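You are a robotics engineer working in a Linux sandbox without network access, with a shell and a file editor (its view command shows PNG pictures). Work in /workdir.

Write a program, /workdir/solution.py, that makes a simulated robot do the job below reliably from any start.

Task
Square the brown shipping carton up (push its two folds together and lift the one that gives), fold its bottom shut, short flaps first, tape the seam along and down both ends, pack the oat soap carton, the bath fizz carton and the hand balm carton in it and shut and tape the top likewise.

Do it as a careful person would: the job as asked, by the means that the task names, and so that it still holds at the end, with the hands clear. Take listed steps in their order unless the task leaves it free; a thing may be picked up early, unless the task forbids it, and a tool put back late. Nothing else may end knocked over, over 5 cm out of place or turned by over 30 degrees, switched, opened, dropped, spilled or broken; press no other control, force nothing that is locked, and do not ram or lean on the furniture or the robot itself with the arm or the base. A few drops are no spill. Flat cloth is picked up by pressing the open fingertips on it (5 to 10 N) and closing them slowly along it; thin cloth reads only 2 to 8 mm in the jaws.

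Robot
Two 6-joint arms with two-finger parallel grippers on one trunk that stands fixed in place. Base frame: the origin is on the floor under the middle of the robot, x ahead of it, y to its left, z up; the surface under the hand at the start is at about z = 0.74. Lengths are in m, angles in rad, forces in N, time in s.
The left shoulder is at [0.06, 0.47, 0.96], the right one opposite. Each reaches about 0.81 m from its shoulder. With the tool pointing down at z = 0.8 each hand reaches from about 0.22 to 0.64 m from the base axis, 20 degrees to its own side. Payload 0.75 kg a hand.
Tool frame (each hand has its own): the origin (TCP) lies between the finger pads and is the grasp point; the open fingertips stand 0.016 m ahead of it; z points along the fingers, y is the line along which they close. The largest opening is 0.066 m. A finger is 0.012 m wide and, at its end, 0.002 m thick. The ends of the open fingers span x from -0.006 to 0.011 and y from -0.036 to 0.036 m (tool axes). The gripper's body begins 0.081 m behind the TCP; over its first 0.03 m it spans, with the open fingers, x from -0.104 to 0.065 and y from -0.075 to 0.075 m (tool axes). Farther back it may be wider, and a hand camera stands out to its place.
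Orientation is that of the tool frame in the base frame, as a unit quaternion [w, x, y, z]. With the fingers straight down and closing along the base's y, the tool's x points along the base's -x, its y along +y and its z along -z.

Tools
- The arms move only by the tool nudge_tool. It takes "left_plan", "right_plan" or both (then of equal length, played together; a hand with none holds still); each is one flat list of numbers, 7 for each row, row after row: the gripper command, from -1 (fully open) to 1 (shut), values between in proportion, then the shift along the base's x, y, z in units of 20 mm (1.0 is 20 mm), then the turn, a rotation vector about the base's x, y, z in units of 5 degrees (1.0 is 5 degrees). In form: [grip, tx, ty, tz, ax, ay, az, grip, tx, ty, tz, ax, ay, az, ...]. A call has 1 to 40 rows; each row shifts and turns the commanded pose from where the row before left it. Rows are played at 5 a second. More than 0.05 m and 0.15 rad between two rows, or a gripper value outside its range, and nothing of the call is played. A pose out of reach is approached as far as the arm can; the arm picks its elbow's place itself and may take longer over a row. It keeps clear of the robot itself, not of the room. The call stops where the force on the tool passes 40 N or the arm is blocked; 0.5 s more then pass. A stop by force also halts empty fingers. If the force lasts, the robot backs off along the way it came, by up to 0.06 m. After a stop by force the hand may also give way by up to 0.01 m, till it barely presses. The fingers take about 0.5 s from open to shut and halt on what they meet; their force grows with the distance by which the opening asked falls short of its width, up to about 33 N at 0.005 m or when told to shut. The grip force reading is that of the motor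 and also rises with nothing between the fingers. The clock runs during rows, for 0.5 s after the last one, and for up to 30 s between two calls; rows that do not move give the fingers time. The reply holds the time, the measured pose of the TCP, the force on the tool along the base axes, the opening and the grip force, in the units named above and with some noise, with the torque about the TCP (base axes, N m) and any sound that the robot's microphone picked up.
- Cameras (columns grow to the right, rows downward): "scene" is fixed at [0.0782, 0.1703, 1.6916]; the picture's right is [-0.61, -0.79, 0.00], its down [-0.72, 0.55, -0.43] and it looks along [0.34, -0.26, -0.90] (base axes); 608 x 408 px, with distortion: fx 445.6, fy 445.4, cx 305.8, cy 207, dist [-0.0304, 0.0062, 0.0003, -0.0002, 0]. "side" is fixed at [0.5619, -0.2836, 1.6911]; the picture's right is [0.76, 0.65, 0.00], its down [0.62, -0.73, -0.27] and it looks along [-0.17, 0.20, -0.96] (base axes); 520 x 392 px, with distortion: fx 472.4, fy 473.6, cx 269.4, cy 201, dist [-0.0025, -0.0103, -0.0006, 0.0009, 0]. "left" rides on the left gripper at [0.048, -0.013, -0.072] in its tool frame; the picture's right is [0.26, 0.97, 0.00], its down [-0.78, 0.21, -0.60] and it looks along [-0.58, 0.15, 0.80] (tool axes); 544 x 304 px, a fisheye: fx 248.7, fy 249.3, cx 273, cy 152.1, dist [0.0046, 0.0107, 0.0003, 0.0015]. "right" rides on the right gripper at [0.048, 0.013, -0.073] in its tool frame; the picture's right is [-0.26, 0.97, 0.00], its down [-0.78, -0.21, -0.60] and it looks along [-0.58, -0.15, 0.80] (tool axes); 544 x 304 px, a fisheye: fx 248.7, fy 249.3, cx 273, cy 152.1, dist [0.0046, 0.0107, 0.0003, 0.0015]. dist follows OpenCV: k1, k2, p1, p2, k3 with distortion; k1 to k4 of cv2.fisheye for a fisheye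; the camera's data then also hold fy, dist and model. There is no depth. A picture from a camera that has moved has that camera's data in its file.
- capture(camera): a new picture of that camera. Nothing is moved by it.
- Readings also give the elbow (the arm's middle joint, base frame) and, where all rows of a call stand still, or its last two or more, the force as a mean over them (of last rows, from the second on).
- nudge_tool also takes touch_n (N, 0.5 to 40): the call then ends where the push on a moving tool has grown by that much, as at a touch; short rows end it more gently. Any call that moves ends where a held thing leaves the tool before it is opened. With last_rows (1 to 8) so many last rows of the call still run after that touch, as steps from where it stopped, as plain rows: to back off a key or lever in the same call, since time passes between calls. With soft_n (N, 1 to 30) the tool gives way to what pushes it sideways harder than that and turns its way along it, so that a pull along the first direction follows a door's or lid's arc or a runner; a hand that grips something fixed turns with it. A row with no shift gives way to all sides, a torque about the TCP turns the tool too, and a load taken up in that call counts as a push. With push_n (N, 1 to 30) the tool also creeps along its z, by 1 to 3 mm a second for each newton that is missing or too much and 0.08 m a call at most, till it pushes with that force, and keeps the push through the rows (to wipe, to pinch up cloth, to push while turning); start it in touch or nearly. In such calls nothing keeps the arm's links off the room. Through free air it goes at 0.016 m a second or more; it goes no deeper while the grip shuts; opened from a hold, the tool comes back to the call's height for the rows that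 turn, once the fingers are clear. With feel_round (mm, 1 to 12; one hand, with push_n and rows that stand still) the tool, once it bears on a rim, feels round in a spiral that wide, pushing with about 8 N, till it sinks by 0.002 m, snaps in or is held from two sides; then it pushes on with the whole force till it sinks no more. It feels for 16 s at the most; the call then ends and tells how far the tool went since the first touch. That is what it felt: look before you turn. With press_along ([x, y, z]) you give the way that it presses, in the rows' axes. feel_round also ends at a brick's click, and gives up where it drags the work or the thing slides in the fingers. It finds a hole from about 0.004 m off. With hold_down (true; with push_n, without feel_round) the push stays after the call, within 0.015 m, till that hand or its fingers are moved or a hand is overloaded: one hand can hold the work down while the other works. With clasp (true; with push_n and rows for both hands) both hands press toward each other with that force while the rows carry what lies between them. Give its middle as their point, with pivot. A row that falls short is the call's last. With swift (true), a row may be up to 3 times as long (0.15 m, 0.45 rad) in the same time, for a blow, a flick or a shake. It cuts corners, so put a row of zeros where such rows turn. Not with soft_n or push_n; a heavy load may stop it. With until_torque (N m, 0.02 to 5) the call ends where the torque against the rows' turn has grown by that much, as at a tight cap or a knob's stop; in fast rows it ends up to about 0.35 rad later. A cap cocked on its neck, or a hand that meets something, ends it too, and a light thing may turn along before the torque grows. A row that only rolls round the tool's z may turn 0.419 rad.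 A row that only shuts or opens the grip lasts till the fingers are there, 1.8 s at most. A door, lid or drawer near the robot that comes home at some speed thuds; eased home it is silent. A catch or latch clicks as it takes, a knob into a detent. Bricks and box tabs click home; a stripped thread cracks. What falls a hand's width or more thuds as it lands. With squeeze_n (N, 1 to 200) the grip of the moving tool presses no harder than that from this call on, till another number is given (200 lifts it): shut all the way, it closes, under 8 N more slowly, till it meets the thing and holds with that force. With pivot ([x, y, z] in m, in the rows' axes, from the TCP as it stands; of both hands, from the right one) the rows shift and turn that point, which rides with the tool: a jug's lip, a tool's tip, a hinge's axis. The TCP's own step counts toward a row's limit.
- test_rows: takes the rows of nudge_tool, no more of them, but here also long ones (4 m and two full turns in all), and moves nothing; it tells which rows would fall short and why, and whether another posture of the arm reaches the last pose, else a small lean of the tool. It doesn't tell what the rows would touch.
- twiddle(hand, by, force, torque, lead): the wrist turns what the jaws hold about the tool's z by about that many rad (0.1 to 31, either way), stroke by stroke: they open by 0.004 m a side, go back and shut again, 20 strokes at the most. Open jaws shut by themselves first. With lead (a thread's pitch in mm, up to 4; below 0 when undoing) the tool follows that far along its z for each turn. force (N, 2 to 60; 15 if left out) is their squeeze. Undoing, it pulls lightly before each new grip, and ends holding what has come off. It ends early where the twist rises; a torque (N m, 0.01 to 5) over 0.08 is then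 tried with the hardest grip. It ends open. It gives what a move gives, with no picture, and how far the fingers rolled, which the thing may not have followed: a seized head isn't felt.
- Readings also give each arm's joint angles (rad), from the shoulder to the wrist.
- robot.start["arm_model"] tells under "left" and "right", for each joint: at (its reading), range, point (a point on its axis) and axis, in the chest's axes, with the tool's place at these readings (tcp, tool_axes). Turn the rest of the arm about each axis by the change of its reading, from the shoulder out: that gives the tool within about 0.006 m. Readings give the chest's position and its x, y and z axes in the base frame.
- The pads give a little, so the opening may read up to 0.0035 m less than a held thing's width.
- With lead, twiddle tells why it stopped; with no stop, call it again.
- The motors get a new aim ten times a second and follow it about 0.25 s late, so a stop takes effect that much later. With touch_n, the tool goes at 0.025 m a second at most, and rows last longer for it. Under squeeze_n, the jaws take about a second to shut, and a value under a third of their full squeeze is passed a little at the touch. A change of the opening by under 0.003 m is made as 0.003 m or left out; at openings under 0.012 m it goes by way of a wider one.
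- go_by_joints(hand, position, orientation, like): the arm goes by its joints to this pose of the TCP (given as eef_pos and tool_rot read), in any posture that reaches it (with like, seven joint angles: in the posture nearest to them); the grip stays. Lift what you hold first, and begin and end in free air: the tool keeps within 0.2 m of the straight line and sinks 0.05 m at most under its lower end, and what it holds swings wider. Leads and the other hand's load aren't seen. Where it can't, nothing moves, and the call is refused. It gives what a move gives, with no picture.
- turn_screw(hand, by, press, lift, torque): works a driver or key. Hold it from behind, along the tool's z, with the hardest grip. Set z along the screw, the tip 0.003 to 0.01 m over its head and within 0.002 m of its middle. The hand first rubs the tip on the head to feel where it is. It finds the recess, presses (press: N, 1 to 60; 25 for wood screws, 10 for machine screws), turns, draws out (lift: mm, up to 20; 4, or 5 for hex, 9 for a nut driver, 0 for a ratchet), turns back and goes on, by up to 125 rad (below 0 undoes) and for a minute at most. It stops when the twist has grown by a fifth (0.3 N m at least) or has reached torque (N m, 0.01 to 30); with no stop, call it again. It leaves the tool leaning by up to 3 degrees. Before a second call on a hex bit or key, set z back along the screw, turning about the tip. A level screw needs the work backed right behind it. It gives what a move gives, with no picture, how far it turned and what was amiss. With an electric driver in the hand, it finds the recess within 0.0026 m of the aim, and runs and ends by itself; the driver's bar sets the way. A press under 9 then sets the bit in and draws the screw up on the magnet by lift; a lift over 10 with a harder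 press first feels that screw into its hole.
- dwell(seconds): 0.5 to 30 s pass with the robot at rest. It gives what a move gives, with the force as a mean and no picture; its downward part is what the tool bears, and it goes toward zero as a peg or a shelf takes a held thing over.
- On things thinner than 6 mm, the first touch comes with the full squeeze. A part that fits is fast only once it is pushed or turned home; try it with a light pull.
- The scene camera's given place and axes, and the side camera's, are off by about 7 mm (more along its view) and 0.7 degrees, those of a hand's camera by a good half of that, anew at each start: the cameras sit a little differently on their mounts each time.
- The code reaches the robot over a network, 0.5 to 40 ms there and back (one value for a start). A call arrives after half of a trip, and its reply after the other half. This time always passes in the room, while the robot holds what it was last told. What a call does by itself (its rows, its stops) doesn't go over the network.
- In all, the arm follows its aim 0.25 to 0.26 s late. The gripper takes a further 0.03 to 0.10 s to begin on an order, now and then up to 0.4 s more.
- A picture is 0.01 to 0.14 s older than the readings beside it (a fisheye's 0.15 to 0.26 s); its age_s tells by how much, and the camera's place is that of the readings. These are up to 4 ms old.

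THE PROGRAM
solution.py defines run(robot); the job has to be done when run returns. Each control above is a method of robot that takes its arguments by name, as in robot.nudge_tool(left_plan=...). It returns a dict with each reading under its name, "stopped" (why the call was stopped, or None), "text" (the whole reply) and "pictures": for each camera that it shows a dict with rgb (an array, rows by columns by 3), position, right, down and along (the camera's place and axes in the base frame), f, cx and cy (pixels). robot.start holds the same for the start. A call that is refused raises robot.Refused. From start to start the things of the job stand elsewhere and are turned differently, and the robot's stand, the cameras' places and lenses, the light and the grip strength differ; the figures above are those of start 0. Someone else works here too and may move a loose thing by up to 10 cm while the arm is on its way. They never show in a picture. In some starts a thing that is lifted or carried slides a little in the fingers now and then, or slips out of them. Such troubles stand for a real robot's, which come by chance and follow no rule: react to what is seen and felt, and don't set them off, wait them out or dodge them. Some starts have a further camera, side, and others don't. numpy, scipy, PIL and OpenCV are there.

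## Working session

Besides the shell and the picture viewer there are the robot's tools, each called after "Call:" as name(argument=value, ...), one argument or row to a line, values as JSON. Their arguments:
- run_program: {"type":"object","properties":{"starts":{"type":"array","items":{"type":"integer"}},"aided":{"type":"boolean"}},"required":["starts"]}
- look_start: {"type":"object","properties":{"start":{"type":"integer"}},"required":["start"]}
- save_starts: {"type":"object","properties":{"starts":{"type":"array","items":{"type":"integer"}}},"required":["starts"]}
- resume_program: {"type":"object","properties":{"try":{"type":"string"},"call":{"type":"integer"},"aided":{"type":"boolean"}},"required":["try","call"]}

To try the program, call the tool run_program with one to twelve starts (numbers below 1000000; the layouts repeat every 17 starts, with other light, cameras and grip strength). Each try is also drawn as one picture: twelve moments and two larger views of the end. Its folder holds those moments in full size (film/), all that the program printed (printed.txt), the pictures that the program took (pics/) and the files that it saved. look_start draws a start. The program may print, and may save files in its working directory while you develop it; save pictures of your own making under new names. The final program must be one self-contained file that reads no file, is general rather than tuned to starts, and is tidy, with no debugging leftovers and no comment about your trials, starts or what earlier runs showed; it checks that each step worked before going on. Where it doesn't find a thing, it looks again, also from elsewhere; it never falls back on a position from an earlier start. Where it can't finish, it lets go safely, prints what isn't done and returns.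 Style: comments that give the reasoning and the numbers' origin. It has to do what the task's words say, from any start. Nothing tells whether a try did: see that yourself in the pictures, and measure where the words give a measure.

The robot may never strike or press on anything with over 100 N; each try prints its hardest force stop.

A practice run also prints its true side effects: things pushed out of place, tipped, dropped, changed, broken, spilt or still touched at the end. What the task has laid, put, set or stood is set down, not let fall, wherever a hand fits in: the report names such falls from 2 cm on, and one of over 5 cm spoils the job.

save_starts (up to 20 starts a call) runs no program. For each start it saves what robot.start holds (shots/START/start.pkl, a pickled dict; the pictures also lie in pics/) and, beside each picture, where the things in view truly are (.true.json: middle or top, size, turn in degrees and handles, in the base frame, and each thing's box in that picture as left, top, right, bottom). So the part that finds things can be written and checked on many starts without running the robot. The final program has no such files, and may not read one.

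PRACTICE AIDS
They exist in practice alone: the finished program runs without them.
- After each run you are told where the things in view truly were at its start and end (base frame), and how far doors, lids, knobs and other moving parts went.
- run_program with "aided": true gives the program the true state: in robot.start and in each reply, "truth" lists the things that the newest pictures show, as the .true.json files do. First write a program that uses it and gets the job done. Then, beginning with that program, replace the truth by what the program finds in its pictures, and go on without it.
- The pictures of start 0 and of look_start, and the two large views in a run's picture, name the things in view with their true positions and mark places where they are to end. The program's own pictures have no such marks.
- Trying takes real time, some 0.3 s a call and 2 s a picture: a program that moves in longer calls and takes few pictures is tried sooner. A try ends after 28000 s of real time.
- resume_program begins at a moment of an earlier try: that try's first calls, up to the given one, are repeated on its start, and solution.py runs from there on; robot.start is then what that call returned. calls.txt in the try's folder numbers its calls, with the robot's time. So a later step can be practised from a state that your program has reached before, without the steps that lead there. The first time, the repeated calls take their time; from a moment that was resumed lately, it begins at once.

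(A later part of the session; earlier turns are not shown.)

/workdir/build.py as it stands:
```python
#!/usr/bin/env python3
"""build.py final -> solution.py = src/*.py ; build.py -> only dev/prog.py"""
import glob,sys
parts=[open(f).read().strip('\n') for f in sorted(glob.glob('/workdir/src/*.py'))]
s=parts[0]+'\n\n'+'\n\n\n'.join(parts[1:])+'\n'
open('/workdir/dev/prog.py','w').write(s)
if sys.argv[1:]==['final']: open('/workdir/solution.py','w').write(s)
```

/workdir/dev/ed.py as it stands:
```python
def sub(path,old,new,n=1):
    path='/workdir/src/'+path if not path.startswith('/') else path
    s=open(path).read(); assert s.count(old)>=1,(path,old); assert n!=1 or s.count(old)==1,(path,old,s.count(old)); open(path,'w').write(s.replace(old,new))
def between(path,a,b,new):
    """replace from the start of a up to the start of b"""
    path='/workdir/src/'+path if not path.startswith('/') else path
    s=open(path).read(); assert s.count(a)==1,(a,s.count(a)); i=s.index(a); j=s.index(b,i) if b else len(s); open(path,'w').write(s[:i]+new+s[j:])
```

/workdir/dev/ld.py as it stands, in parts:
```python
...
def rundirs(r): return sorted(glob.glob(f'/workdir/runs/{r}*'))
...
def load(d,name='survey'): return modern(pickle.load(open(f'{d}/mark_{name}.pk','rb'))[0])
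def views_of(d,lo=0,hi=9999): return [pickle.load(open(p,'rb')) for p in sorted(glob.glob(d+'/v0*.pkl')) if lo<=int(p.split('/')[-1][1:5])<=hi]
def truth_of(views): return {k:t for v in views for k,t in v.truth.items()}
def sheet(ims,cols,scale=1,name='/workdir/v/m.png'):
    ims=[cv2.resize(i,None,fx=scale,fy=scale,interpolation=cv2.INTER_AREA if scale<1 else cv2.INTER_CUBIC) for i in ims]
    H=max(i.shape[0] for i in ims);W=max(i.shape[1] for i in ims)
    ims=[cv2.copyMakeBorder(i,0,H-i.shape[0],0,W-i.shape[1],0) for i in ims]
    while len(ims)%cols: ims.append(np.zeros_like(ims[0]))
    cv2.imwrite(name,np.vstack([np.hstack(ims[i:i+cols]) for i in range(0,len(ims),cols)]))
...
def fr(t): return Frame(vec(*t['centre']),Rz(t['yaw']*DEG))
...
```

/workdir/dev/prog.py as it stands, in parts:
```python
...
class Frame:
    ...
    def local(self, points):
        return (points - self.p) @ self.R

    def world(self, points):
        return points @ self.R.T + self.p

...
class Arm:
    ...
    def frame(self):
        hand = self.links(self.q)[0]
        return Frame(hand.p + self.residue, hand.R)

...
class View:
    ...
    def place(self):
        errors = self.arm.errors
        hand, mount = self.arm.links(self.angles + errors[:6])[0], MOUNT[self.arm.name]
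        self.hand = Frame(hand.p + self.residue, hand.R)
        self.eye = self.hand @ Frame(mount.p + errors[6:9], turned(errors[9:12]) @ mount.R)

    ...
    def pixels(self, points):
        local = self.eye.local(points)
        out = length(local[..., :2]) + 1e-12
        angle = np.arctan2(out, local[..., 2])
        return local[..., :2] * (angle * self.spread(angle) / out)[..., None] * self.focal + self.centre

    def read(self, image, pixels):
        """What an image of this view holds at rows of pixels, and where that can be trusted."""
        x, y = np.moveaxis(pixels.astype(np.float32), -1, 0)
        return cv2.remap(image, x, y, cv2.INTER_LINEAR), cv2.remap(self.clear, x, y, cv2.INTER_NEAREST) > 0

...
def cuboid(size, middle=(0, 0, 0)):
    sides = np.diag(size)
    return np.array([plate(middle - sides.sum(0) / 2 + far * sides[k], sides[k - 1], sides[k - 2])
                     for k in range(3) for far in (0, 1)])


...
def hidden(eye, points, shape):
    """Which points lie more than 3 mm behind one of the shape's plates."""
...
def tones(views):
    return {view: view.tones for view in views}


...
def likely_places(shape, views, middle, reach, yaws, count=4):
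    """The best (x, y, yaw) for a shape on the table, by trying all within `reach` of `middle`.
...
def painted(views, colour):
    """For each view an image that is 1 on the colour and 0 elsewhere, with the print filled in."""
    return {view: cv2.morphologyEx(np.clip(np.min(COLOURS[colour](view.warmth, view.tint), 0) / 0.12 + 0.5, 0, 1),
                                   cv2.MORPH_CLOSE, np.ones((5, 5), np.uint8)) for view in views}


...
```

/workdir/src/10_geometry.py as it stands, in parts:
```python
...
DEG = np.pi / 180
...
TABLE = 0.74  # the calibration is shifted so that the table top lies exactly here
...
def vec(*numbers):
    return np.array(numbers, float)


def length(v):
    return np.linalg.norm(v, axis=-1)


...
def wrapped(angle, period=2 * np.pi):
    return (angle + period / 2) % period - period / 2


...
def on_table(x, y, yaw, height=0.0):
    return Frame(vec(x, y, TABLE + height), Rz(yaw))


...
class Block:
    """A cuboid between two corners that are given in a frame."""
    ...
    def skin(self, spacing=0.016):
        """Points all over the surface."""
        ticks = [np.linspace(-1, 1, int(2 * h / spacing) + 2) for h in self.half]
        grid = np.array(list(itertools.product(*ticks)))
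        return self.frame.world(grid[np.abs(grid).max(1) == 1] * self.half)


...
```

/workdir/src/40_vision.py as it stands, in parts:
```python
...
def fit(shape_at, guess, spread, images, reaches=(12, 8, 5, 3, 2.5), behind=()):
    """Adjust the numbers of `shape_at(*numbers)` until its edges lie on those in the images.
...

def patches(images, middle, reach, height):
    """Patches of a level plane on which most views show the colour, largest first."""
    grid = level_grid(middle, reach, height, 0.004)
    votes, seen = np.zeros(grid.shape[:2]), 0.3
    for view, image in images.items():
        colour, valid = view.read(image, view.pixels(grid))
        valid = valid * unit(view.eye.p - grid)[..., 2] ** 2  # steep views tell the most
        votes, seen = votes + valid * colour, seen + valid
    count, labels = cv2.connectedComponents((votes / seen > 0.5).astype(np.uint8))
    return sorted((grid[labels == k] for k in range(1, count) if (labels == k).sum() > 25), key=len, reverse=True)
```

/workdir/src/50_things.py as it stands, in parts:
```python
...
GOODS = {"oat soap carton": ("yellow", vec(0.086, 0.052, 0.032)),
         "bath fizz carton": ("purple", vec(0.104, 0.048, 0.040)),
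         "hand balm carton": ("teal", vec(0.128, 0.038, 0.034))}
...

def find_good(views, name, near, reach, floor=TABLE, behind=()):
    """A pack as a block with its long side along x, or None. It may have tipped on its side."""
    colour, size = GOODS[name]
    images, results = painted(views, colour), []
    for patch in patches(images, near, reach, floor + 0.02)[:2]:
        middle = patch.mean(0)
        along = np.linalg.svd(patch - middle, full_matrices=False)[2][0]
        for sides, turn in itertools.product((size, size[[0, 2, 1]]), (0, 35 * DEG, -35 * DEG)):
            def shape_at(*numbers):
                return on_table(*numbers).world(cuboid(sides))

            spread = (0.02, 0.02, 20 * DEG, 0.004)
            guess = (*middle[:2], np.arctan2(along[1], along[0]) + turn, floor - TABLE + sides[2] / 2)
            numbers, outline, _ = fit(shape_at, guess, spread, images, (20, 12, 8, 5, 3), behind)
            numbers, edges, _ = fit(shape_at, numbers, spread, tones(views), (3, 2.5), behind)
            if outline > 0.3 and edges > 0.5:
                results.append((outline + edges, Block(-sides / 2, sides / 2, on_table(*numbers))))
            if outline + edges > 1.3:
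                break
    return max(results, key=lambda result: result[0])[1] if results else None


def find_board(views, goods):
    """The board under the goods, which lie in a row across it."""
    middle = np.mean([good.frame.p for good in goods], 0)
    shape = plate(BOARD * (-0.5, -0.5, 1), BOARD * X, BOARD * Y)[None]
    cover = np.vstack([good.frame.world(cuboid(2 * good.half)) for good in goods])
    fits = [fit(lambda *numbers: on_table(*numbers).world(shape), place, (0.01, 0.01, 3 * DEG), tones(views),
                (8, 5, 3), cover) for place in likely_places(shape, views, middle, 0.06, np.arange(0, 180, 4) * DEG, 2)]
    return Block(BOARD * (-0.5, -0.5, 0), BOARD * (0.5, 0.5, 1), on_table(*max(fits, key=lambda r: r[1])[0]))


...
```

View /workdir/v/m.png

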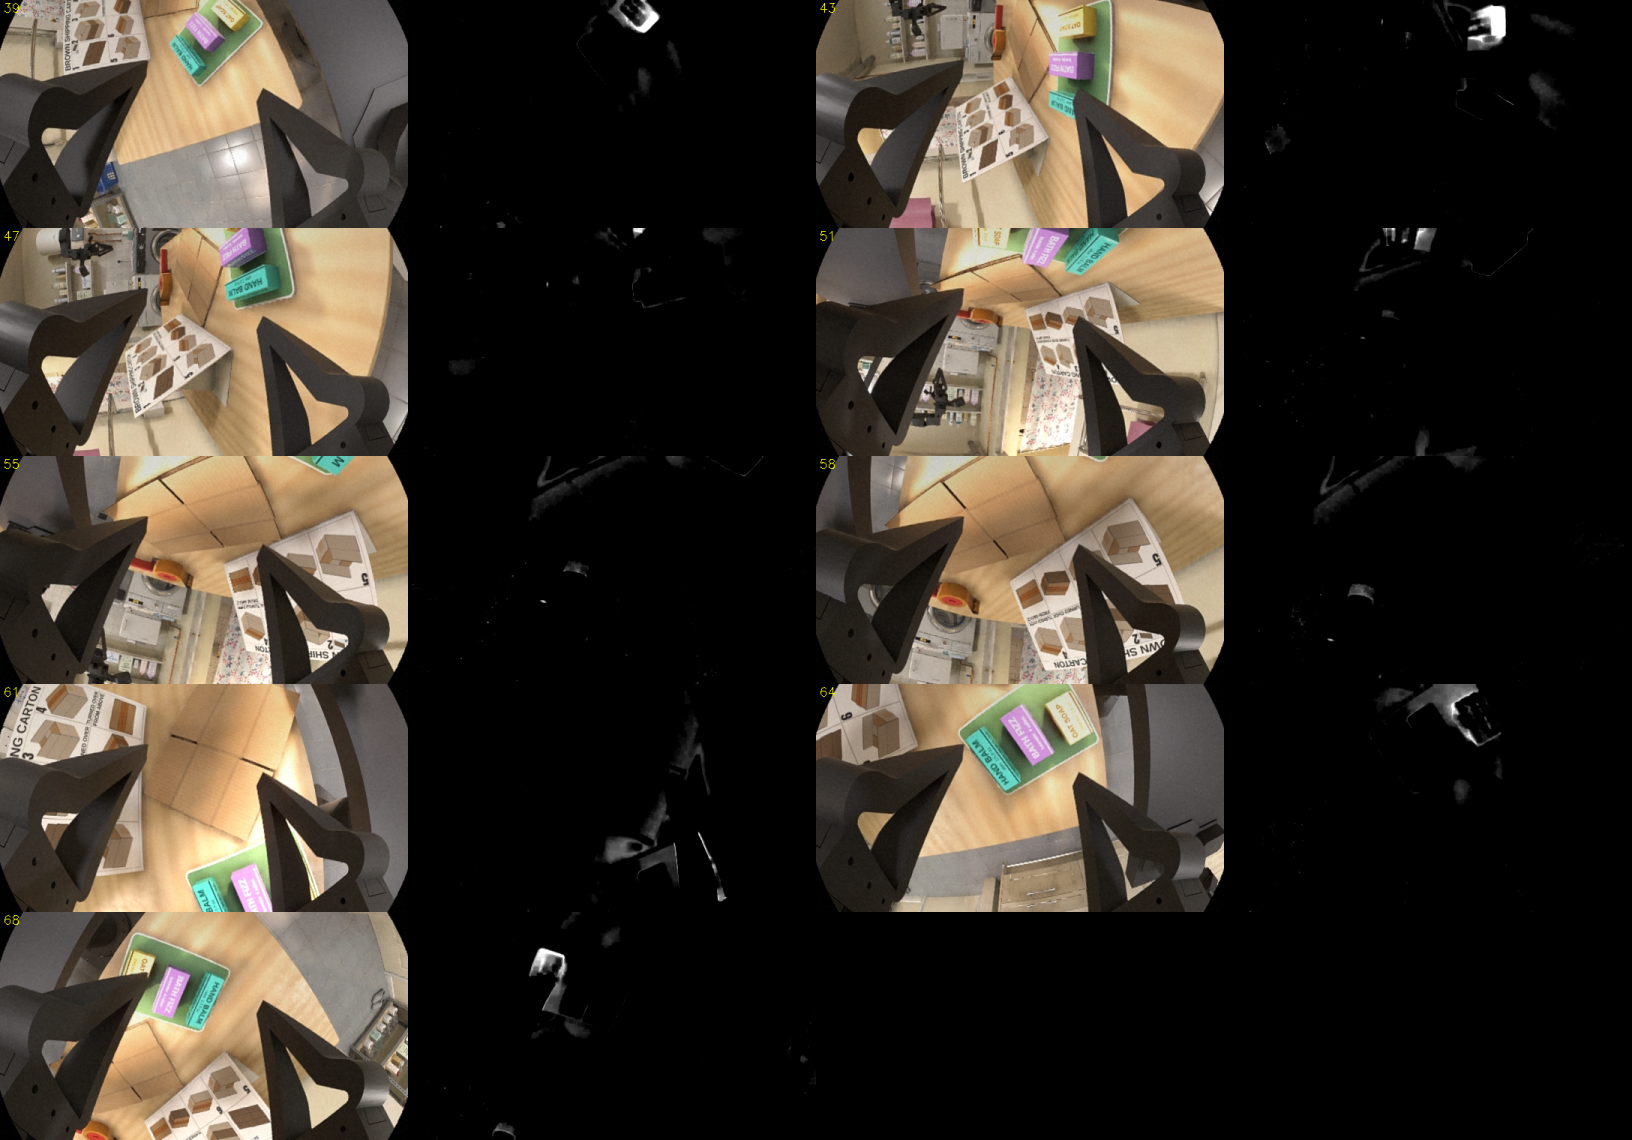

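```bash
cd /workdir && cat src/68_packing.py
```

```text
# ======================================================================================
# Packing. Only the left hand reaches the goods and only the right one the carton's inside,
# so each pack is handed on by way of a spot on the table.
# ======================================================================================

STAGING = Frame(vec(-0.21, -0.03, 0), Rz(90 * DEG))  # in the carton's frame
GENTLY = 9  # newtons: a hard grip would dent the packs
A_PACK = np.zeros(3), 1.0  # its weight, as a load on the arm

# The hand (187 x 150 mm) is wider than the carton. Its rail goes in along u, and it slants so
# that the bracket stays above the far flap. That leaves room for two packs side by side, with
# the third on top, all clear of the circles that the short flaps will sweep.
# For each pack: the fingertips' last place in the carton's frame, the hand's slant, and how
# far down the fingers hold the pack.
BERTHS = {"oat soap carton": (vec(-0.031, 0.038, 0.039), 25, 0.013),
          "bath fizz carton": (vec(0.029, 0.038, 0.039), 25, 0.017),
          "hand balm carton": (vec(0.0, 0.016, 0.066), 10, 0.018)}


def at_the_good(arm, name, half, slant, depth=0.02, along=0.0):
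    """The way down to a pack, in a frame at its middle. The first aim gives a good view of it."""
    grip = Aim(vec(along, 0, half[2] - depth), slanted(0, slant), min(WIDEST, 2 * half[1] + 0.016))
    return Way(arm, [grip.shifted(grip.R @ vec(0.02, 0, -0.1)), grip.shifted((depth + 0.015) * Z), grip],
               touches=(name,), load=A_PACK)


def at_the_berth(cell, name, half):
    """The right hand's ways to the pack and into the carton.

    It grips the pack so far off its middle that this ends 6 mm short of the far wall. On the
    way down, first the pack keeps off the far flap's edge, then the rail off the short flap's,
    and then the pack off its neighbour.
    """
    (u, v, z), slant, depth = BERTHS[name]
    middle = min(v, HALF_WIDTH - CARD / 2 - 0.006 - half[0])
    shy, aside = min(middle, 0.012), 0.005 * np.sign(u)
    tips = ((u - aside, v - shy, 0.24), (u - aside, v - shy, 0.18), (u - aside, v, 0.15), (u - aside, v, 0.088),
            (u + aside, v, 0.075), (u + aside, v, z), (u, v, z))
    return (at_the_good(cell.right, name, half, slant, depth, v - middle),
            Way(cell.right, [Aim(vec(*tip), slanted(90, slant)) for tip in tips]))


def packing_needs(cell):
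    ways = []
    for name, (_, size) in GOODS.items():
        staged = Frame(STAGING(0, 0, size[2] / 2), STAGING.R)
        fetching, stowing = at_the_berth(cell, name, size / 2)
        ways += [stowing] + [replace(way, aims=[aim.within(staged) for aim in way.aims], touches=("carton", *GOODS))
                             for way in (fetching, replace(at_the_good(cell.left, name, size / 2, 15), swivels=EITHER_WAY))]
    spot = Block(vec(-0.075, -0.035, 0), vec(0.075, 0.035, 0.01), STAGING)
    return Needs(ways, np.vstack([cell.carton.frame.local(cell.carton.outline()), spot.skin()]), on_table(0.37, -0.26, -90 * DEG))


def on_the_board(cell, middle):
    return bool(cell.things["board"][0].distance(middle) < 0.025)


def spot_good(cell, name):
    """Find a pack on the table, near where it was last: with the nearer hand, then with both."""
    near, views = cell.things[name][0].frame.p, []
    arms = sorted(cell.arms, key=lambda arm: length(arm.shoulder - near))
    floor = TABLE + BOARD[2] * on_the_board(cell, near)
    for reach, lookers in (0.06, arms[:1] * 2), (0.15, arms), (0.25, arms), (0.4, arms):
        for arm in lookers:
            views += cell.look(arm, near, 0.2 + reach / 2, views)
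        good = find_good(views, name, near, reach, floor, cell.carton.frame.world(cell.carton.shape()))
        if good:
            cell.things[name] = [good]
            return good
    raise Trouble(f"cannot find the {name}")


def either_end(cell, way, frame):
    """A pack is the same from both ends: the ease of the better one, and the frame turned to it."""
    return max(((min(1, cell.judge(way, site)[0]), site) for site in (frame, Frame(frame.p, frame.R @ Rz(np.pi)))),
               key=lambda choice: choice[0])


def pick_up(cell, name, way, site):
    """Grip a pack and lift it. Returns its frame in the tool's axes."""
    arm, half = way.arm, cell.things[name][0].half
    stance = Stance(cell, site, way)
    stance.site = still_there(View(cell, arm), site, cuboid(2 * half), name)
    stance.move({arm: way.aims[1]}, rest=2)
    cell.trim(arm)
    still_there(View(cell, arm), stance.site, cuboid(2 * half), name)
    stance.move({arm: way.aims[2]}, step=0.005, rest=2, touch_n=A_TOUCH)
    cell.trim(arm)
    cell.grip(arm, 0, squeeze_n=GENTLY)
    if abs(arm.gap - 2 * half[1]) > 0.006:
        raise Trouble(f"the fingers missed the {name}")
    grip = arm.frame.inverse() @ stance.site
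    del cell.things[name]
    arm.cargo, arm.held, arm.put_back = name, Block(-half, half, grip).skin(), partial(set_down, cell, way, stance.site, half, grip)
    cell.move({arm: arm.aim.shifted(0.07 * Z)}, step=0.012)
    return grip


def let_go(cell, arm, half, grip):
    """Open the fingers just enough, and note where that leaves the pack."""
    cell.things[arm.cargo] = [Block(-half, half, arm.frame @ grip)]
    arm.forget_held()
    cell.grip(arm, min(WIDEST, 2 * half[1] + 0.012))


def set_down(cell, way, site, half, grip):
    arm, (_, near, down) = way.arm, (aim.but(gap=0) for aim in way.aims)
    stance = Stance(cell, site, replace(way, aims=[down.shifted(0.07 * Z), near, down]))
    for aim, step in (near, 0.012), (down.shifted(0.001 * Z), 0.006):
        stance.move({arm: aim}, step=step, rest=2)
        cell.trim(arm)
    let_go(cell, arm, half, grip)
    cell.move({arm: arm.aim.shifted(0.08 * Z)}, rest=0)


def staging(cell, name, *frames):
    """The left hand's way with the least slant that reaches a pack at all these frames: the
    ease, the way, and the frames turned to their better ends."""
    choices = []
    for slant in 0, 15, 25, 35:
        way = at_the_good(cell.left, name, cell.things[name][0].half, slant)
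        eases, sites = zip(*(either_end(cell, way, frame) for frame in frames))
        choices.append((min(eases) - slant / 200, way, *sites))
    return max(choices, key=lambda choice: choice[0])


def stage(cell, name, fetching):
    """The left hand takes a pack to the staging spot, or as near to it as suits both hands."""
    good, needs, choices = cell.things.pop(name)[0], packing_needs(cell), []
    ready = cell.ease(needs, cell.carton.frame) > 0.4  # the pack itself may lie on the spot
    cell.things[name] = [good]
    if not ready:
        bring(cell, needs)
    for scatter in np.linspace(0, 1, 150):
        x, y, yaw = scatter * cell.random.normal(size=3) * (0.04, 0.04, 25 * DEG)
        spot = cell.carton.frame @ STAGING @ Frame(vec(x, y, good.half[2]), Rz(yaw))
        ease, *choice = staging(cell, name, good.frame, spot)
        room = clearance(Block(-good.half, good.half, spot).skin(), cell.blocks(name, "table")) / 0.015
        choices.append((min(ease, room, either_end(cell, fetching, spot)[0]), *choice))
        if choices[-1][0] > 0.3:
            break
    ease, way, source, goal = max(choices, key=lambda choice: choice[0])
    if ease > 0.05:
        set_down(cell, way, goal, good.half, pick_up(cell, name, way, source))
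    else:
        draw_out(cell, name, fetching)


def draw_out(cell, name, fetching):
    """A pack lies too near to something to be gripped: slide it clear under a fingertip or its back."""
    good, choices = cell.things[name][0], []
    around = cell.blocks(name, "table", *["board"] * on_the_board(cell, good.frame.p))
    for reach, heading in itertools.product((0.04, 0.08, 0.12), np.arange(0, 360, 30) * DEG):
        step = reach * Rz(heading) @ X
        goal = good.frame @ Frame(step, np.eye(3))
        path = [clearance(good.skin() + part * (goal.p - good.frame.p), around) for part in np.linspace(0, 1, 5)]
        then = max(either_end(cell, fetching, goal)[0], staging(cell, name, goal)[0] - 0.3)
        if min(path[1:]) < min(path[0], 0.005) or then < 0.3:
            continue
        for arm, R in itertools.product(cell.arms, (slanted(0, 10), slanted(0, 44, -90))):
            touch = Aim(good.half * Z - 0.006 * unit(step), R)  # pressed behind its middle, it does not tip over
            aims = [touch.shifted(0.08 * Z), touch.shifted(0.012 * Z), touch.but(push=-5 * Z),
                    touch.but(push=-5 * Z).shifted(step), touch.shifted(step), touch.shifted(step + 0.08 * Z)]
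            way = Way(arm, aims, tuple(range(0, 360, 30)), EITHER_WAY, (name,))
            ease, style, _ = cell.judge(way, good.frame, floor=0.1)
            choices += [(min(then, 2 * ease) - 3 * reach, way, goal)] if style else []
    if not choices:
        raise Trouble(f"the {name} is boxed in")
    _, way, goal = max(choices, key=lambda choice: choice[0])
    stance = Stance(cell, good.frame, way)
    stance.move({way.arm: way.aims[1]}, rest=2)
    cell.trim(way.arm)
    stance.move({way.arm: way.aims[2]}, step=0.004, rest=2)
    cell.bear(way.arm, Z)
    cell.things[name] = [Block(-good.half, good.half, goal)]
    stance.move({way.arm: way.aims[3:]}, step=0.008)


def stow(cell, name, fetching, stowing, site):
    """The right hand takes a pack into the carton."""
    right, half = cell.right, cell.things[name][0].half
    grip = pick_up(cell, name, fetching, site)
    stance = stand_by(cell, stowing)
    cell.trim(right)
    stance.move({right: stowing.aims[1:5]}, step=0.01, rest=2)
    cell.trim(right, only=(stance.site.R @ X, Z))
    stance.move({right: stowing.aims[5:]}, step=0.005, rest=2)
    let_go(cell, right, half, grip)
    stance.move({right: [stowing.aims[k].but(gap=right.aim.gap) for k in (3, 0)]}, step=0.012, rest=0)
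    locate(cell, cell.carton)


def lies_inside(cell, name):
    """Whether the pack's colour shows on the carton's floor, seen from straight above."""
    carton = cell.carton
    views = cell.look(cell.right, carton.frame(0, 0, 0.05), 0.3, cone=0.15)
    found = patches(painted(views, GOODS[name][0]), carton.frame.p, 0.12, TABLE + 0.05)
    return any((np.abs(carton.frame.local(patch.mean(0))[:2]) < (HALF_LENGTH, HALF_WIDTH)).all() for patch in found)


def pack(cell, name):
    """Take a pack one leg further: to the staging spot, into the carton, or off the list."""
    if cell.carton.blocks()[0].distance(cell.things[name][0].frame.p) < 0.05 and lies_inside(cell, name):
        del cell.things[name]
        return cell.packed.append(name)
    good = spot_good(cell, name)
    fetching, stowing = at_the_berth(cell, name, good.half)
    (ease, site), relay = either_end(cell, fetching, good.frame), staging(cell, name, good.frame)[0]
    # Stretched as far as the board, the right arm sags; then the left one had better help.
    handy = ease > (0.6 if relay > 0.3 and on_the_board(cell, good.frame.p) else 0.15)
    if handy and cell.judge(stowing, cell.carton.frame)[0] > 0.15:
        stow(cell, name, fetching, stowing, site)
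    elif handy:
        bring(cell, packing_needs(cell))
    elif relay > 0:
        stage(cell, name, fetching)
    else:
        draw_out(cell, name, fetching)
```

```bash
cd /workdir/dev && cat > /tmp/y2.py <<'EOF'
exec(open('/workdir/dev/ld.py').read())
d=rundirs('102')[0]
views=views_of(d,0,68)
cell=load(d,'69')
for v in views:
    v.arm=getattr(cell,v.arm.name); v.place()
T=truth_of(views)
ims=[]
for v in views:
    o=[]
    for name in GOODS:
        t=T[name]; F=fr(t); size=GOODS[name][1]
        P=F.world(np.array([(a*size[0],b*size[1],size[2]/2) for a in np.linspace(-.4,.4,9) for b in np.linspace(-.4,.4,7)]))
        px=v.pixels(P); c,ok=v.read(v.rgb,px[None]); c,ok=c[0],ok[0]&(v.eye.local(P)[:,2]>0)
        if ok.sum()>20:
            w=v.read(v.warmth,px[None])[0][0][ok]; ti=v.read(v.tint,px[None])[0][0][ok]
            o.append(f"{name[:4]} {np.median(c[ok],0)} w{np.median(w):.2f} t{np.median(ti):.2f}")
            if name.startswith('oat'):
                m=px.mean(0).astype(int); im=cv2.getRectSubPix(v.rgb[...,::-1].copy(),(160,120),(float(m[0]),float(m[1]))); ims.append(im)
    if o: print(v.n,v.arm.name,' | '.join(o))
sheet(ims,4,2.5)
EOF
python3 /tmp/y2.py; grep -n "holds the left\|Trouble" /workdir/runs/102_start147/log.txt | head
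```

```text
8 right bath [205. 145. 222.] w-0.07 t0.33 | hand [ 95. 191. 174.] w-0.60 t-0.41
11 right hand [ 86.5 178.5 158. ] w-0.64 t-0.44
27 right oat  [56. 48. 41.] w0.25 t0.02 | bath [59.5 50.  43. ] w0.26 t0.03 | hand [109.  158.  142.5] w-0.20 t-0.20
31 right oat  [218.5 195.  113. ] w0.65 t-0.17 | bath [203. 160. 208.] w-0.03 t0.20 | hand [107. 168. 144.] w-0.25 t-0.25
39 left oat  [216.5 213.  179.5] w0.20 t-0.07 | bath [208. 161. 212.] w-0.02 t0.24 | hand [101. 192. 176.] w-0.50 t-0.37
43 left oat  [215. 213. 175.] w0.21 t-0.07 | bath [215. 168. 219.] w-0.01 t0.24 | hand [101.  188.5 173. ] w-0.49 t-0.37
47 left bath [206. 160. 211.] w-0.02 t0.24 | hand [ 88. 186. 172.] w-0.62 t-0.44
51 left oat  [217.  214.5 184. ] w0.15 t-0.06 | bath [212. 163. 214.] w-0.01 t0.24 | hand [105. 194. 172.] w-0.50 t-0.37
61 left bath [252. 196. 252.] w-0.00 t0.19 | hand [120. 244. 225.] w-0.62 t-0.42
64 left oat  [222. 219. 194.] w0.14 t-0.04 | bath [210. 153. 215.] w-0.02 t0.28 | hand [ 96. 196. 177.] w-0.61 t-0.43
68 left oat  [84. 68. 49.] w0.32 t-0.04 | bath [225. 170. 230.] w-0.02 t0.26 | hand [106. 205. 188.] w-0.58 t-0.41
71:PRINT Trouble while finding the things: cannot find the oat soap carton
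151:PRINT Trouble while finding the things: cannot find the oat soap carton
229:PRINT Trouble while finding the things: cannot find the oat soap carton
308:PRINT Trouble while finding the things: cannot find the oat soap carton
386:PRINT Trouble while finding the things: cannot find the oat soap carton
463:PRINT Trouble while finding the things: cannot find the oat soap carton
```

View /workdir/v/m.png

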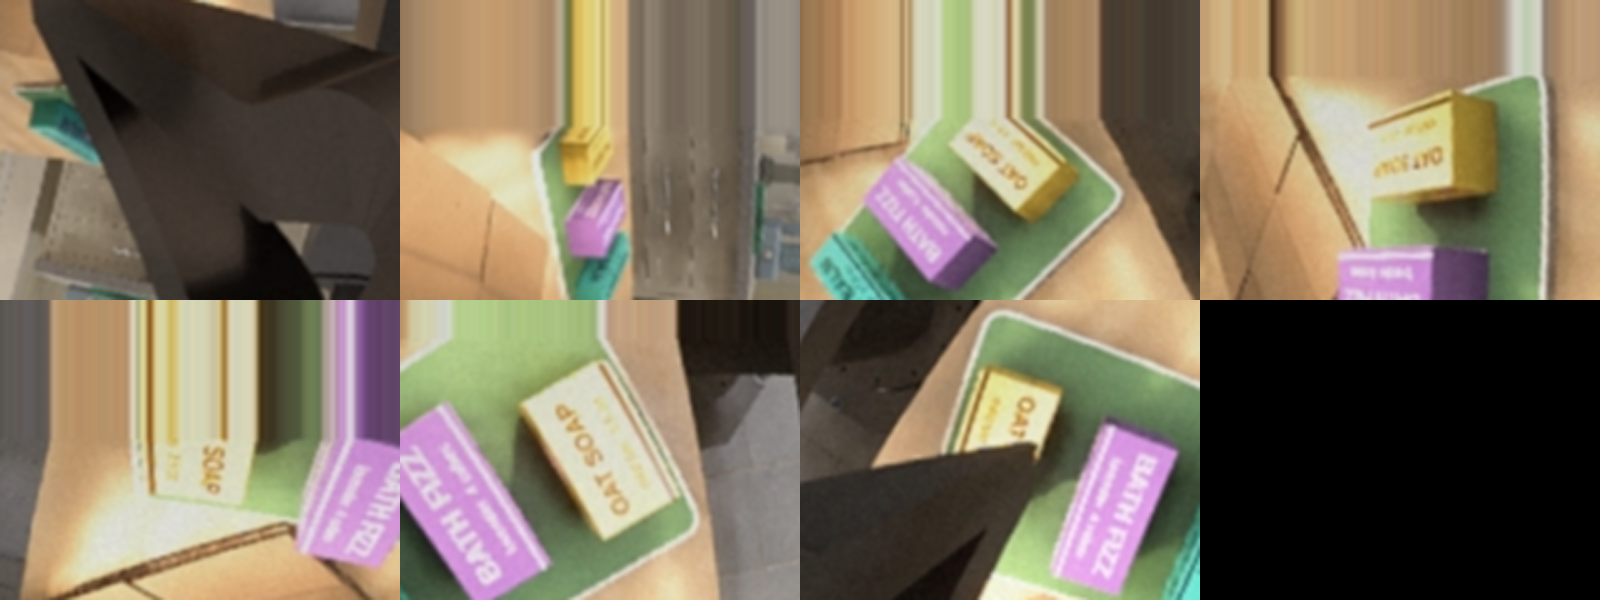

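```bash
cd /workdir/dev && cat ed.py && cat > /tmp/y3.py <<'EOF'
exec(open('/workdir/dev/ld.py').read())
from multiprocessing import Pool
def colour_share(images, block, behind=()):
    shape, spots = np.array([*block.frame.world(cuboid(2*block.half)), *behind]), block.skin()
    shown=[]
    for view,image in images.items():
        P=spots[~hidden(view.eye.p, spots, shape)]
        if len(P):
            c,ok=view.read(image, view.pixels(P)[None]); shown+=list(c[ok])
    return np.mean(shown) if shown else 0
def cands(views,name,near,reach,floor,behind=()):
    colour,size=GOODS[name]; images=painted(views,colour); out=[]
    h=floor-TABLE+size[2]/2
    for place in likely_places(cuboid(size,h*Z),views,near,reach,np.arange(0,180,4)*DEG,12):
        n,e,_=fit(lambda *n:on_table(*n).world(cuboid(size)),(*place,h),(.01,.01,5*DEG,.004),tones(views),(8,5,3,2.5),behind)
        b=Block(-size/2,size/2,on_table(*n)); out.append((e,colour_share(images,b,behind),b))
    return out
def job(a):
    d,lo,hi,m=a
    views=views_of(d,lo,hi); cell=load(d,m)
    for v in views: v.arm=getattr(cell,v.arm.name); v.place()
    T=truth_of(views); o=[]
    for name in GOODS:
        if name not in T: continue
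        t0=time.time(); cs=cands(views,name,vec(.45,.1),.4,TABLE+BOARD[2]); t=T[name]
        ok=lambda b: length(b.frame.p-t['centre'])<.008 and abs(wrapped(b.frame.yaw-t['yaw']*DEG,np.pi))<4*DEG
        good=[(k,e,c) for k,(e,c,b) in enumerate(cs) if ok(b)]; bad=sorted([(e,c,length(b.frame.p-t['centre'])) for e,c,b in cs if not ok(b) and c>.08],reverse=True)
        o.append(f"{name[:4]} "+(f"#{good[0][0]} e{good[0][1]:.2f} c{good[0][2]:.2f}" if good else 'NONE')+' bad '+(f"e{bad[0][0]:.2f} c{bad[0][1]:.2f} d{bad[0][2]*1e3:.0f}" if bad else '-')+f" {time.time()-t0:.0f}s")
    return d[-12:]+' '+' | '.join(o)
jobs=[(rundirs('102')[0],lo,hi,str(hi)) for lo,hi in ((0,69),(71,143),(145,215),(217,288),(290,360),(362,431))]
for d in rundirs('097'):
    m=min(int(p.split('_')[-1][:-3]) for p in glob.glob(d+'/mark_[0-9]*.pk')); jobs.append((d,0,m,str(m)))
with Pool(os.cpu_count()) as p:
    for l in p.imap(job,jobs): print(l)
EOF
nproc; grep -n "def skin" -A14 /workdir/src/10_geometry.py; time python3 /tmp/y3.py
```

```text
def sub(path,old,new,n=1):
    path='/workdir/src/'+path if not path.startswith('/') else path
    s=open(path).read(); assert s.count(old)>=1,(path,old); assert n!=1 or s.count(old)==1,(path,old,s.count(old)); open(path,'w').write(s.replace(old,new))
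def between(path,a,b,new):
    """replace from the start of a up to the start of b"""
    path='/workdir/src/'+path if not path.startswith('/') else path
    s=open(path).read(); assert s.count(a)==1,(a,s.count(a)); i=s.index(a); j=s.index(b,i) if b else len(s); open(path,'w').write(s[:i]+new+s[j:])
2
130:    def skin(self, spacing=0.016):
131-        """Points all over the surface."""
132-        ticks = [np.linspace(-1, 1, int(2 * h / spacing) + 2) for h in self.half]
133-        grid = np.array(list(itertools.product(*ticks)))
134-        return self.frame.world(grid[np.abs(grid).max(1) == 1] * self.half)
135-
136-
137-def clearance(points, blocks):
138-    """The least distance of the points from the blocks; exact only under 0.05 m."""
139-    low, high = points.min(0), points.max(0)
140-    middle, radius = (low + high) / 2, length(high - low) / 2
141-    near = [b for b in blocks if b.distance(middle) < radius + 0.05]
142-    return min([0.05] + [b.distance(points).min() for b in near])
102_start147 oat  #0 e0.68 c0.44 bad e0.57 c0.23 d28 1s | bath #0 e0.79 c0.50 bad e0.52 c0.23 d47 1s | hand #0 e0.87 c0.49 bad e0.57 c0.23 d37 2s
102_start147 oat  #0 e0.70 c0.48 bad e0.51 c0.23 d29 1s | bath #0 e0.80 c0.49 bad e0.51 c0.24 d47 1s | hand #0 e0.84 c0.51 bad e0.61 c0.26 d38 2s
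102_start147 oat  #0 e0.72 c0.46 bad e0.55 c0.26 d28 2s | bath #0 e0.81 c0.50 bad e0.54 c0.24 d46 1s | hand #0 e0.86 c0.51 bad e0.59 c0.26 d39 2s
102_start147 oat  #0 e0.71 c0.49 bad e0.50 c0.22 d29 2s | bath #0 e0.82 c0.49 bad e0.54 c0.24 d46 1s | hand #0 e0.86 c0.51 bad e0.60 c0.26 d38 2s
102_start147 oat  #0 e0.71 c0.45 bad e0.54 c0.23 d28 2s | bath #0 e0.81 c0.48 bad e0.52 c0.24 d46 1s | hand #0 e0.85 c0.51 bad e0.56 c0.27 d38 1s
102_start147 oat  #0 e0.73 c0.47 bad e0.52 c0.23 d28 2s | bath #0 e0.80 c0.50 bad e0.51 c0.24 d46 1s | hand #0 e0.85 c0.50 bad e0.58 c0.26 d38 1s
097_start130 oat  #0 e0.78 c0.68 bad e0.64 c0.33 d28 1s | bath #0 e0.84 c0.57 bad e0.51 c0.10 d53 1s | hand #0 e0.89 c0.60 bad e0.55 c0.26 d36 1s
097_start131 oat  #0 e0.81 c0.81 bad e0.45 c0.64 d19 1s | bath #0 e0.88 c0.55 bad e0.63 c0.32 d42 1s | hand #0 e0.85 c0.51 bad e0.58 c0.29 d33 1s
097_start132 oat  #0 e0.85 c0.81 bad e0.50 c0.26 d52 1s | bath #0 e0.87 c0.56 bad e0.57 c0.11 d73 1s | hand #0 e0.85 c0.55 bad e0.66 c0.32 d39 2s
097_start133 oat  #0 e0.83 c0.81 bad e0.48 c0.19 d56 1s | bath #0 e0.82 c0.56 bad e0.57 c0.36 d39 1s | hand #0 e0.82 c0.58 bad e0.53 c0.31 d36 2s
097_start134 oat  #0 e0.83 c0.84 bad e0.40 c0.16 d74 1s | bath #0 e0.88 c0.60 bad e0.48 c0.08 d70 1s | hand #0 e0.85 c0.62 bad e0.61 c0.36 d38 2s
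097_start135 oat  #0 e0.85 c0.78 bad e0.42 c0.18 d73 2s | bath #0 e0.86 c0.57 bad e0.48 c0.28 d40 1s | hand #0 e0.83 c0.57 bad e0.61 c0.32 d40 2s
097_start136 oat  #0 e0.82 c0.78 bad e0.57 c0.20 d55 1s | bath #0 e0.76 c0.53 bad e0.49 c0.39 d31 1s | hand #0 e0.82 c0.66 bad e0.57 c0.28 d36 2s
097_start137 oat  #0 e0.87 c0.67 bad e0.52 c0.18 d48 1s | bath #0 e0.81 c0.53 bad e0.57 c0.19 d57 1s | hand NONE bad e0.90 c0.56 d8 1s
097_start138 oat  #0 e0.78 c0.84 bad e0.57 c0.54 d28 1s | bath #0 e0.82 c0.60 bad e0.44 c0.19 d44 2s | hand #0 e0.85 c0.62 bad e0.56 c0.33 d32 1s
097_start139 oat  #0 e0.78 c0.69 bad - 1s | bath #0 e0.81 c0.60 bad e0.58 c0.10 d79 2s | hand #0 e0.85 c0.65 bad e0.54 c0.38 d42 1s
097_start140 oat  #0 e0.87 c0.77 bad e0.60 c0.14 d62 1s | bath #0 e0.82 c0.56 bad e0.53 c0.39 d42 1s | hand #0 e0.84 c0.53 bad e0.63 c0.24 d32 1s
097_start141 oat  #0 e0.85 c0.70 bad e0.44 c0.16 d65 1s | bath #0 e0.81 c0.53 bad - 1s | hand #0 e0.83 c0.52 bad e0.64 c0.32 d37 2s
real	0m40.267s
user	1m16.579s
sys	0m1.881s
```

```bash
cd /workdir/dev && cat > /tmp/e.py <<'EOF'
exec(open('/workdir/dev/ed.py').read())
between('50_things.py','def find_good(','def find_board(','''def good_by_colour(views, images, size, near, reach, floor, behind):
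    """Likely places of a pack, each with a score, from patches of its colour. It may have tipped on its side."""
    for patch in patches(images, near, reach, floor + 0.02)[:2]:
        middle = patch.mean(0)
        along = np.linalg.svd(patch - middle, full_matrices=False)[2][0]
        for sides, turn in itertools.product((size, size[[0, 2, 1]]), (0, 35 * DEG, -35 * DEG)):
            def shape_at(*numbers):
                return on_table(*numbers).world(cuboid(sides))

            spread = (0.02, 0.02, 20 * DEG, 0.004)
            guess = (*middle[:2], np.arctan2(along[1], along[0]) + turn, floor - TABLE + sides[2] / 2)
            numbers, outline, _ = fit(shape_at, guess, spread, images, (20, 12, 8, 5, 3), behind)
            numbers, edges, _ = fit(shape_at, numbers, spread, tones(views), (3, 2.5), behind)
            if outline > 0.3 and edges > 0.5:
                yield outline + edges, Block(-sides / 2, sides / 2, on_table(*numbers))
            if outline + edges > 1.3:
                break


def good_by_edges(views, images, size, near, reach, floor, behind):
    """The same where strong light bleaches its top: the edges lead, and the colour of its sides confirms."""
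    for sides in size, size[[0, 2, 1]]:
        height = floor - TABLE + sides[2] / 2
        for place in likely_places(cuboid(sides, height * Z), views, near, reach, np.arange(0, 180, 4) * DEG, 6):
            numbers, edges, _ = fit(lambda *n: on_table(*n).world(cuboid(sides)), (*place, height),
                                    (0.01, 0.01, 5 * DEG, 0.004), tones(views), (8, 5, 3, 2.5), behind)
            good = Block(-sides / 2, sides / 2, on_table(*numbers))
            colour = colour_share(images, good.skin(), np.array([*good.frame.world(cuboid(sides)), *behind]))
            if edges > 0.62 and colour > 0.25:
                yield edges + colour, good


def find_good(views, name, near, reach, floor=TABLE, behind=()):
    """A pack as a block with its long side along x, or None."""
    colour, size = GOODS[name]
    search = views, painted(views, colour), size, near, reach, floor, behind
    results = [*good_by_colour(*search)] or [*good_by_edges(*search)]
    return max(results, key=lambda result: result[0])[1] if results else None


''')
sub('40_vision.py','''def patches(images, middle''','''def colour_share(images, points, shape):
    """How much of the colour shows on those points that the shape does not hide."""
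    shown = seen = 0
    for view, image in images.items():
        (colour,), (valid,) = view.read(image, view.pixels(points)[None])
        valid &= ~hidden(view.eye.p, points, shape)
        shown, seen = shown + colour[valid].sum(), seen + valid.sum()
    return shown / (seen + 1)


def patches(images, middle''')
EOF
python3 /tmp/e.py && cd .. && ./build.py && cd dev && grep -n "capture\|ca " ../runs/097_start130/log.txt | grep -n "spot_good\|lies_inside\|look" | head -5; grep -n "STEP pack" -A14 ../runs/097_start130/log.txt | cut -c1-170 | head -50
```

```text
561:STEP packing the oat soap carton pack wall 1106s
562-#509 go go_by_joints:575 t767 l[0.270 0.051 0.884] e[-0 -1 1][-0 0 -0] F[0 0 1] w66 
563-#510 nu init:43 t768 l[0.270 0.052 0.883] e[-0 -0 1][-0 -0 -0] F[0 -1 -0] w66 
564-#511 ca init:43 t768   C[0.42, -0.268, 0.792] y-90 t90 bT-0 bW90 fT1 lB94 lT-0 lW90 rB94 rT0 rW90 bath[0.386, 0.095, 0.768] y-73 t0 hand[0.46, 0.124, 0.765] y-73 t0 o
565-#512 go go_by_joints:575 t769 l[0.331 0.079 0.888] e[3 2 1][0 -0 -0] F[-2 3 -1] w66 
566-#513 nu init:43 t771 l[0.331 0.078 0.888] e[3 2 1][-0 -0 -0] F[-2 3 -1] w66 
567-#514 ca init:43 t771   C[0.42, -0.268, 0.792] y-90 t90 bT-0 bW90 fT1 lB94 lT-0 lW90 rB94 rT0 rW90 bath[0.386, 0.095, 0.768] y-73 t0 hand[0.46, 0.124, 0.765] y-73 t0 o
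568-#515 go go_by_joints:575 t772 l[0.373 0.277 0.982] e[1 -0 0][-0 0 0] F[3 -2 0] w66 
569-#516 go go_by_joints:575 t774 l[0.301 0.450 1.032] e[1 0 2][-0 -0 0] F[2 0 2] w66 
570-#517 go go_by_joints:575 t775 r[0.338 -0.396 1.206] e[-1 1 -0][-0 -0 0] F[-0 -0 -1] w66 
571-#518 go go_by_joints:575 t777 r[0.430 -0.200 1.049] e[-1 1 2][0 -0 0] F[-3 0 -1] w66 
572-#519 go go_by_joints:575 t778 r[0.310 0.039 0.856] e[-4 2 2][0 -0 0] F[-2 -3 0] w66 
573-#520 nu init:43 t780 r[0.311 0.039 0.856] e[-2 2 2][0 -0 0] F[-2 -3 0] w66 
574-#521 ca init:43 t780   C[0.42, -0.268, 0.792] y-90 t90 bB91 bT-0 bW90 fB91 fT1 lB94 lT-0 lW90 rB94 rT0 bath[0.386, 0.095, 0.768] y-73 t0 hand[0.46, 0.124, 0.765] y-73
575-   there oat  [-0.2 -1.9 -1.0] 0.5 truth [-2 -1 4] 1.1
--
609:STEP packing the oat soap carton pack wall 1171s
610-#551 go go_by_joints:575 t822 r[0.333 -0.252 0.988] e[0 -1 -0][-0 -0 -0] F[-0 -0 2] w64 
611-#552 nu init:43 t824 r[0.333 -0.252 0.988] e[0 -1 -0][-0 -0 -0] F[0 -0 1] w64 
612-#553 ca init:43 t824   C[0.42, -0.267, 0.792] y-90 t90 bB91 bT-0 bW90 fB91 fT1 lB93 lT-0 lW90 rB94 rT0 rW90 bath[0.386, 0.095, 0.768] y-73 t0 hand[0.46, 0.124, 0.765]
613-#554 ca peek:47 t824   C[0.42, -0.267, 0.792] y-90 t90 bB91 bT-0 bW90 fB91 fT1 lB93 lT-0 lW90 rB94 rT0 rW90 bath[0.386, 0.095, 0.768] y-73 t0 hand[0.46, 0.124, 0.765]
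614-MARK 554 call 554
615:STEP packing the bath fizz carton pack wall 1177s
616-#555 go go_by_joints:575 t825 l[0.350 0.100 0.893] e[2 0 1][-0 -0 0] F[-0 -0 1] w66 
617-#556 nu init:43 t826 l[0.349 0.101 0.893] e[1 1 1][0 -0 0] F[0 0 0] w66 
618-#557 ca init:43 t826   C[0.42, -0.267, 0.792] y-90 t90 bB91 bT-0 bW90 fB91 fT1 lB93 lT-0 lW90 rT0 rW90 bath[0.386, 0.095, 0.768] y-73 t0 hand[0.46, 0.124, 0.765] y-73
619-#558 go go_by_joints:575 t828 l[0.397 0.154 0.880] e[1 1 -3][1 0 0] F[2 -1 -0] w66 
620-#559 nu init:43 t829 l[0.397 0.153 0.880] e[1 1 -3][0 0 0] F[2 -1 -2] w66 
621-#560 ca init:43 t829   C[0.42, -0.267, 0.792] y-90 t90 bB91 bT-0 bW90 fB91 fT1 lB93 lT-0 lW90 rT0 rW90 bath[0.386, 0.095, 0.768] y-73 t0 hand[0.46, 0.124, 0.765] y-73
622-#561 nu stand_by:1412 t836 l[0.396 0.154 0.880] e[1 2 -3][0 -0 0] F[2 -2 -0] w0 
623-#562 go go_by_joints:575 t838 l[0.373 -0.110 0.918] e[-1 -0 2][-0 -0 -0] F[-2 3 0] w0 
624-#563 nu stand_by:1412 t842 r[0.333 -0.253 0.986] e[0 -1 -3][-0 0 0] F[-1 0 -0] w0 
625-#564 go go_by_joints:575 t844 r[0.360 -0.338 1.000] e[1 -1 -0][-0 0 -0] F[-2 1 -0] w0 
626-#565 go go_by_joints:575 t846 r[0.376 -0.422 1.042] e[-0 -1 -1][-0 -0 -0] F[-2 0 -2] w0 
627-#566 go go_by_joints:575 t847 r[0.377 -0.419 0.916] e[-0 -1 0][-0 0 0] F[-0 1 1] w0 
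628-#567 nu init:43 t848 l[0.374 -0.111 0.918] e[-1 -1 2][-0 -0 -0] F[-2 2 1] w0 
629-#568 ca init:43 t848   C[0.42, -0.267, 0.792] y-90 t90 bT-0 bW90 fB91 fT1 lB93 lT-0 lW90 rB94 rT0 rW90 bath[0.386, 0.095, 0.768] y-73 t0 hand[0.46, 0.124, 0.765] y-73
--
678:STEP packing the bath fizz carton pack wall 1264s
679-#612 nu look:1310 t903 l[0.295 -0.067 0.837] e[-0 1 -4][1 0 -0] F[2 -4 -1] w66 
680-#613 go go_by_joints:575 t904 l[0.239 -0.072 0.922] e[0 -0 -5][0 -0 -0] F[1 -6 0] w66 
681-#614 nu init:43 t906 l[0.239 -0.072 0.922] e[-0 -0 -5][0 0 -0] F[2 -6 0] w66 
682-#615 ca init:43 t906   C[0.414, -0.271, 0.792] y-87 t90 bB90 bT-0 bW90 fT1 lB92 lT-0 lW90 rB93 rT0 rW90 bath[0.295, -0.07, 0.76] y3 t0 hand[0.46, 0.124, 0.765] y-73 t
683-#616 go go_by_joints:575 t907 l[0.391 0.211 1.015] e[2 0 -0][-0 0 0] F[3 -2 -0] w66 
684-#617 go go_by_joints:575 t908 l[0.301 0.451 1.031] e[1 1 1][0 -0 0] F[2 -0 0] w66 
685-#618 nu pick_up:2313 t909 r[0.330 -0.458 0.960] e[2 -2 3][-1 -1 0] F[1 -0 -0] w66 
686-#619 go go_by_joints:575 t910 r[0.328 -0.457 1.093] e[0 -1 -1][-0 0 -0] F[1 0 -1] w66 
687-#620 go go_by_joints:575 t912 r[0.346 -0.355 1.025] e[-0 1 1][0 -0 0] F[-3 -1 -1] w66 
688-#621 go go_by_joints:575 t913 r[0.337 -0.230 0.986] e[-1 2 1][0 -0 0] F[-1 -1 -0] w66 
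689-#622 go go_by_joints:575 t914 r[0.249 -0.069 0.986] e[-2 1 2][0 0 0] F[-1 -2 -0] w66 
```

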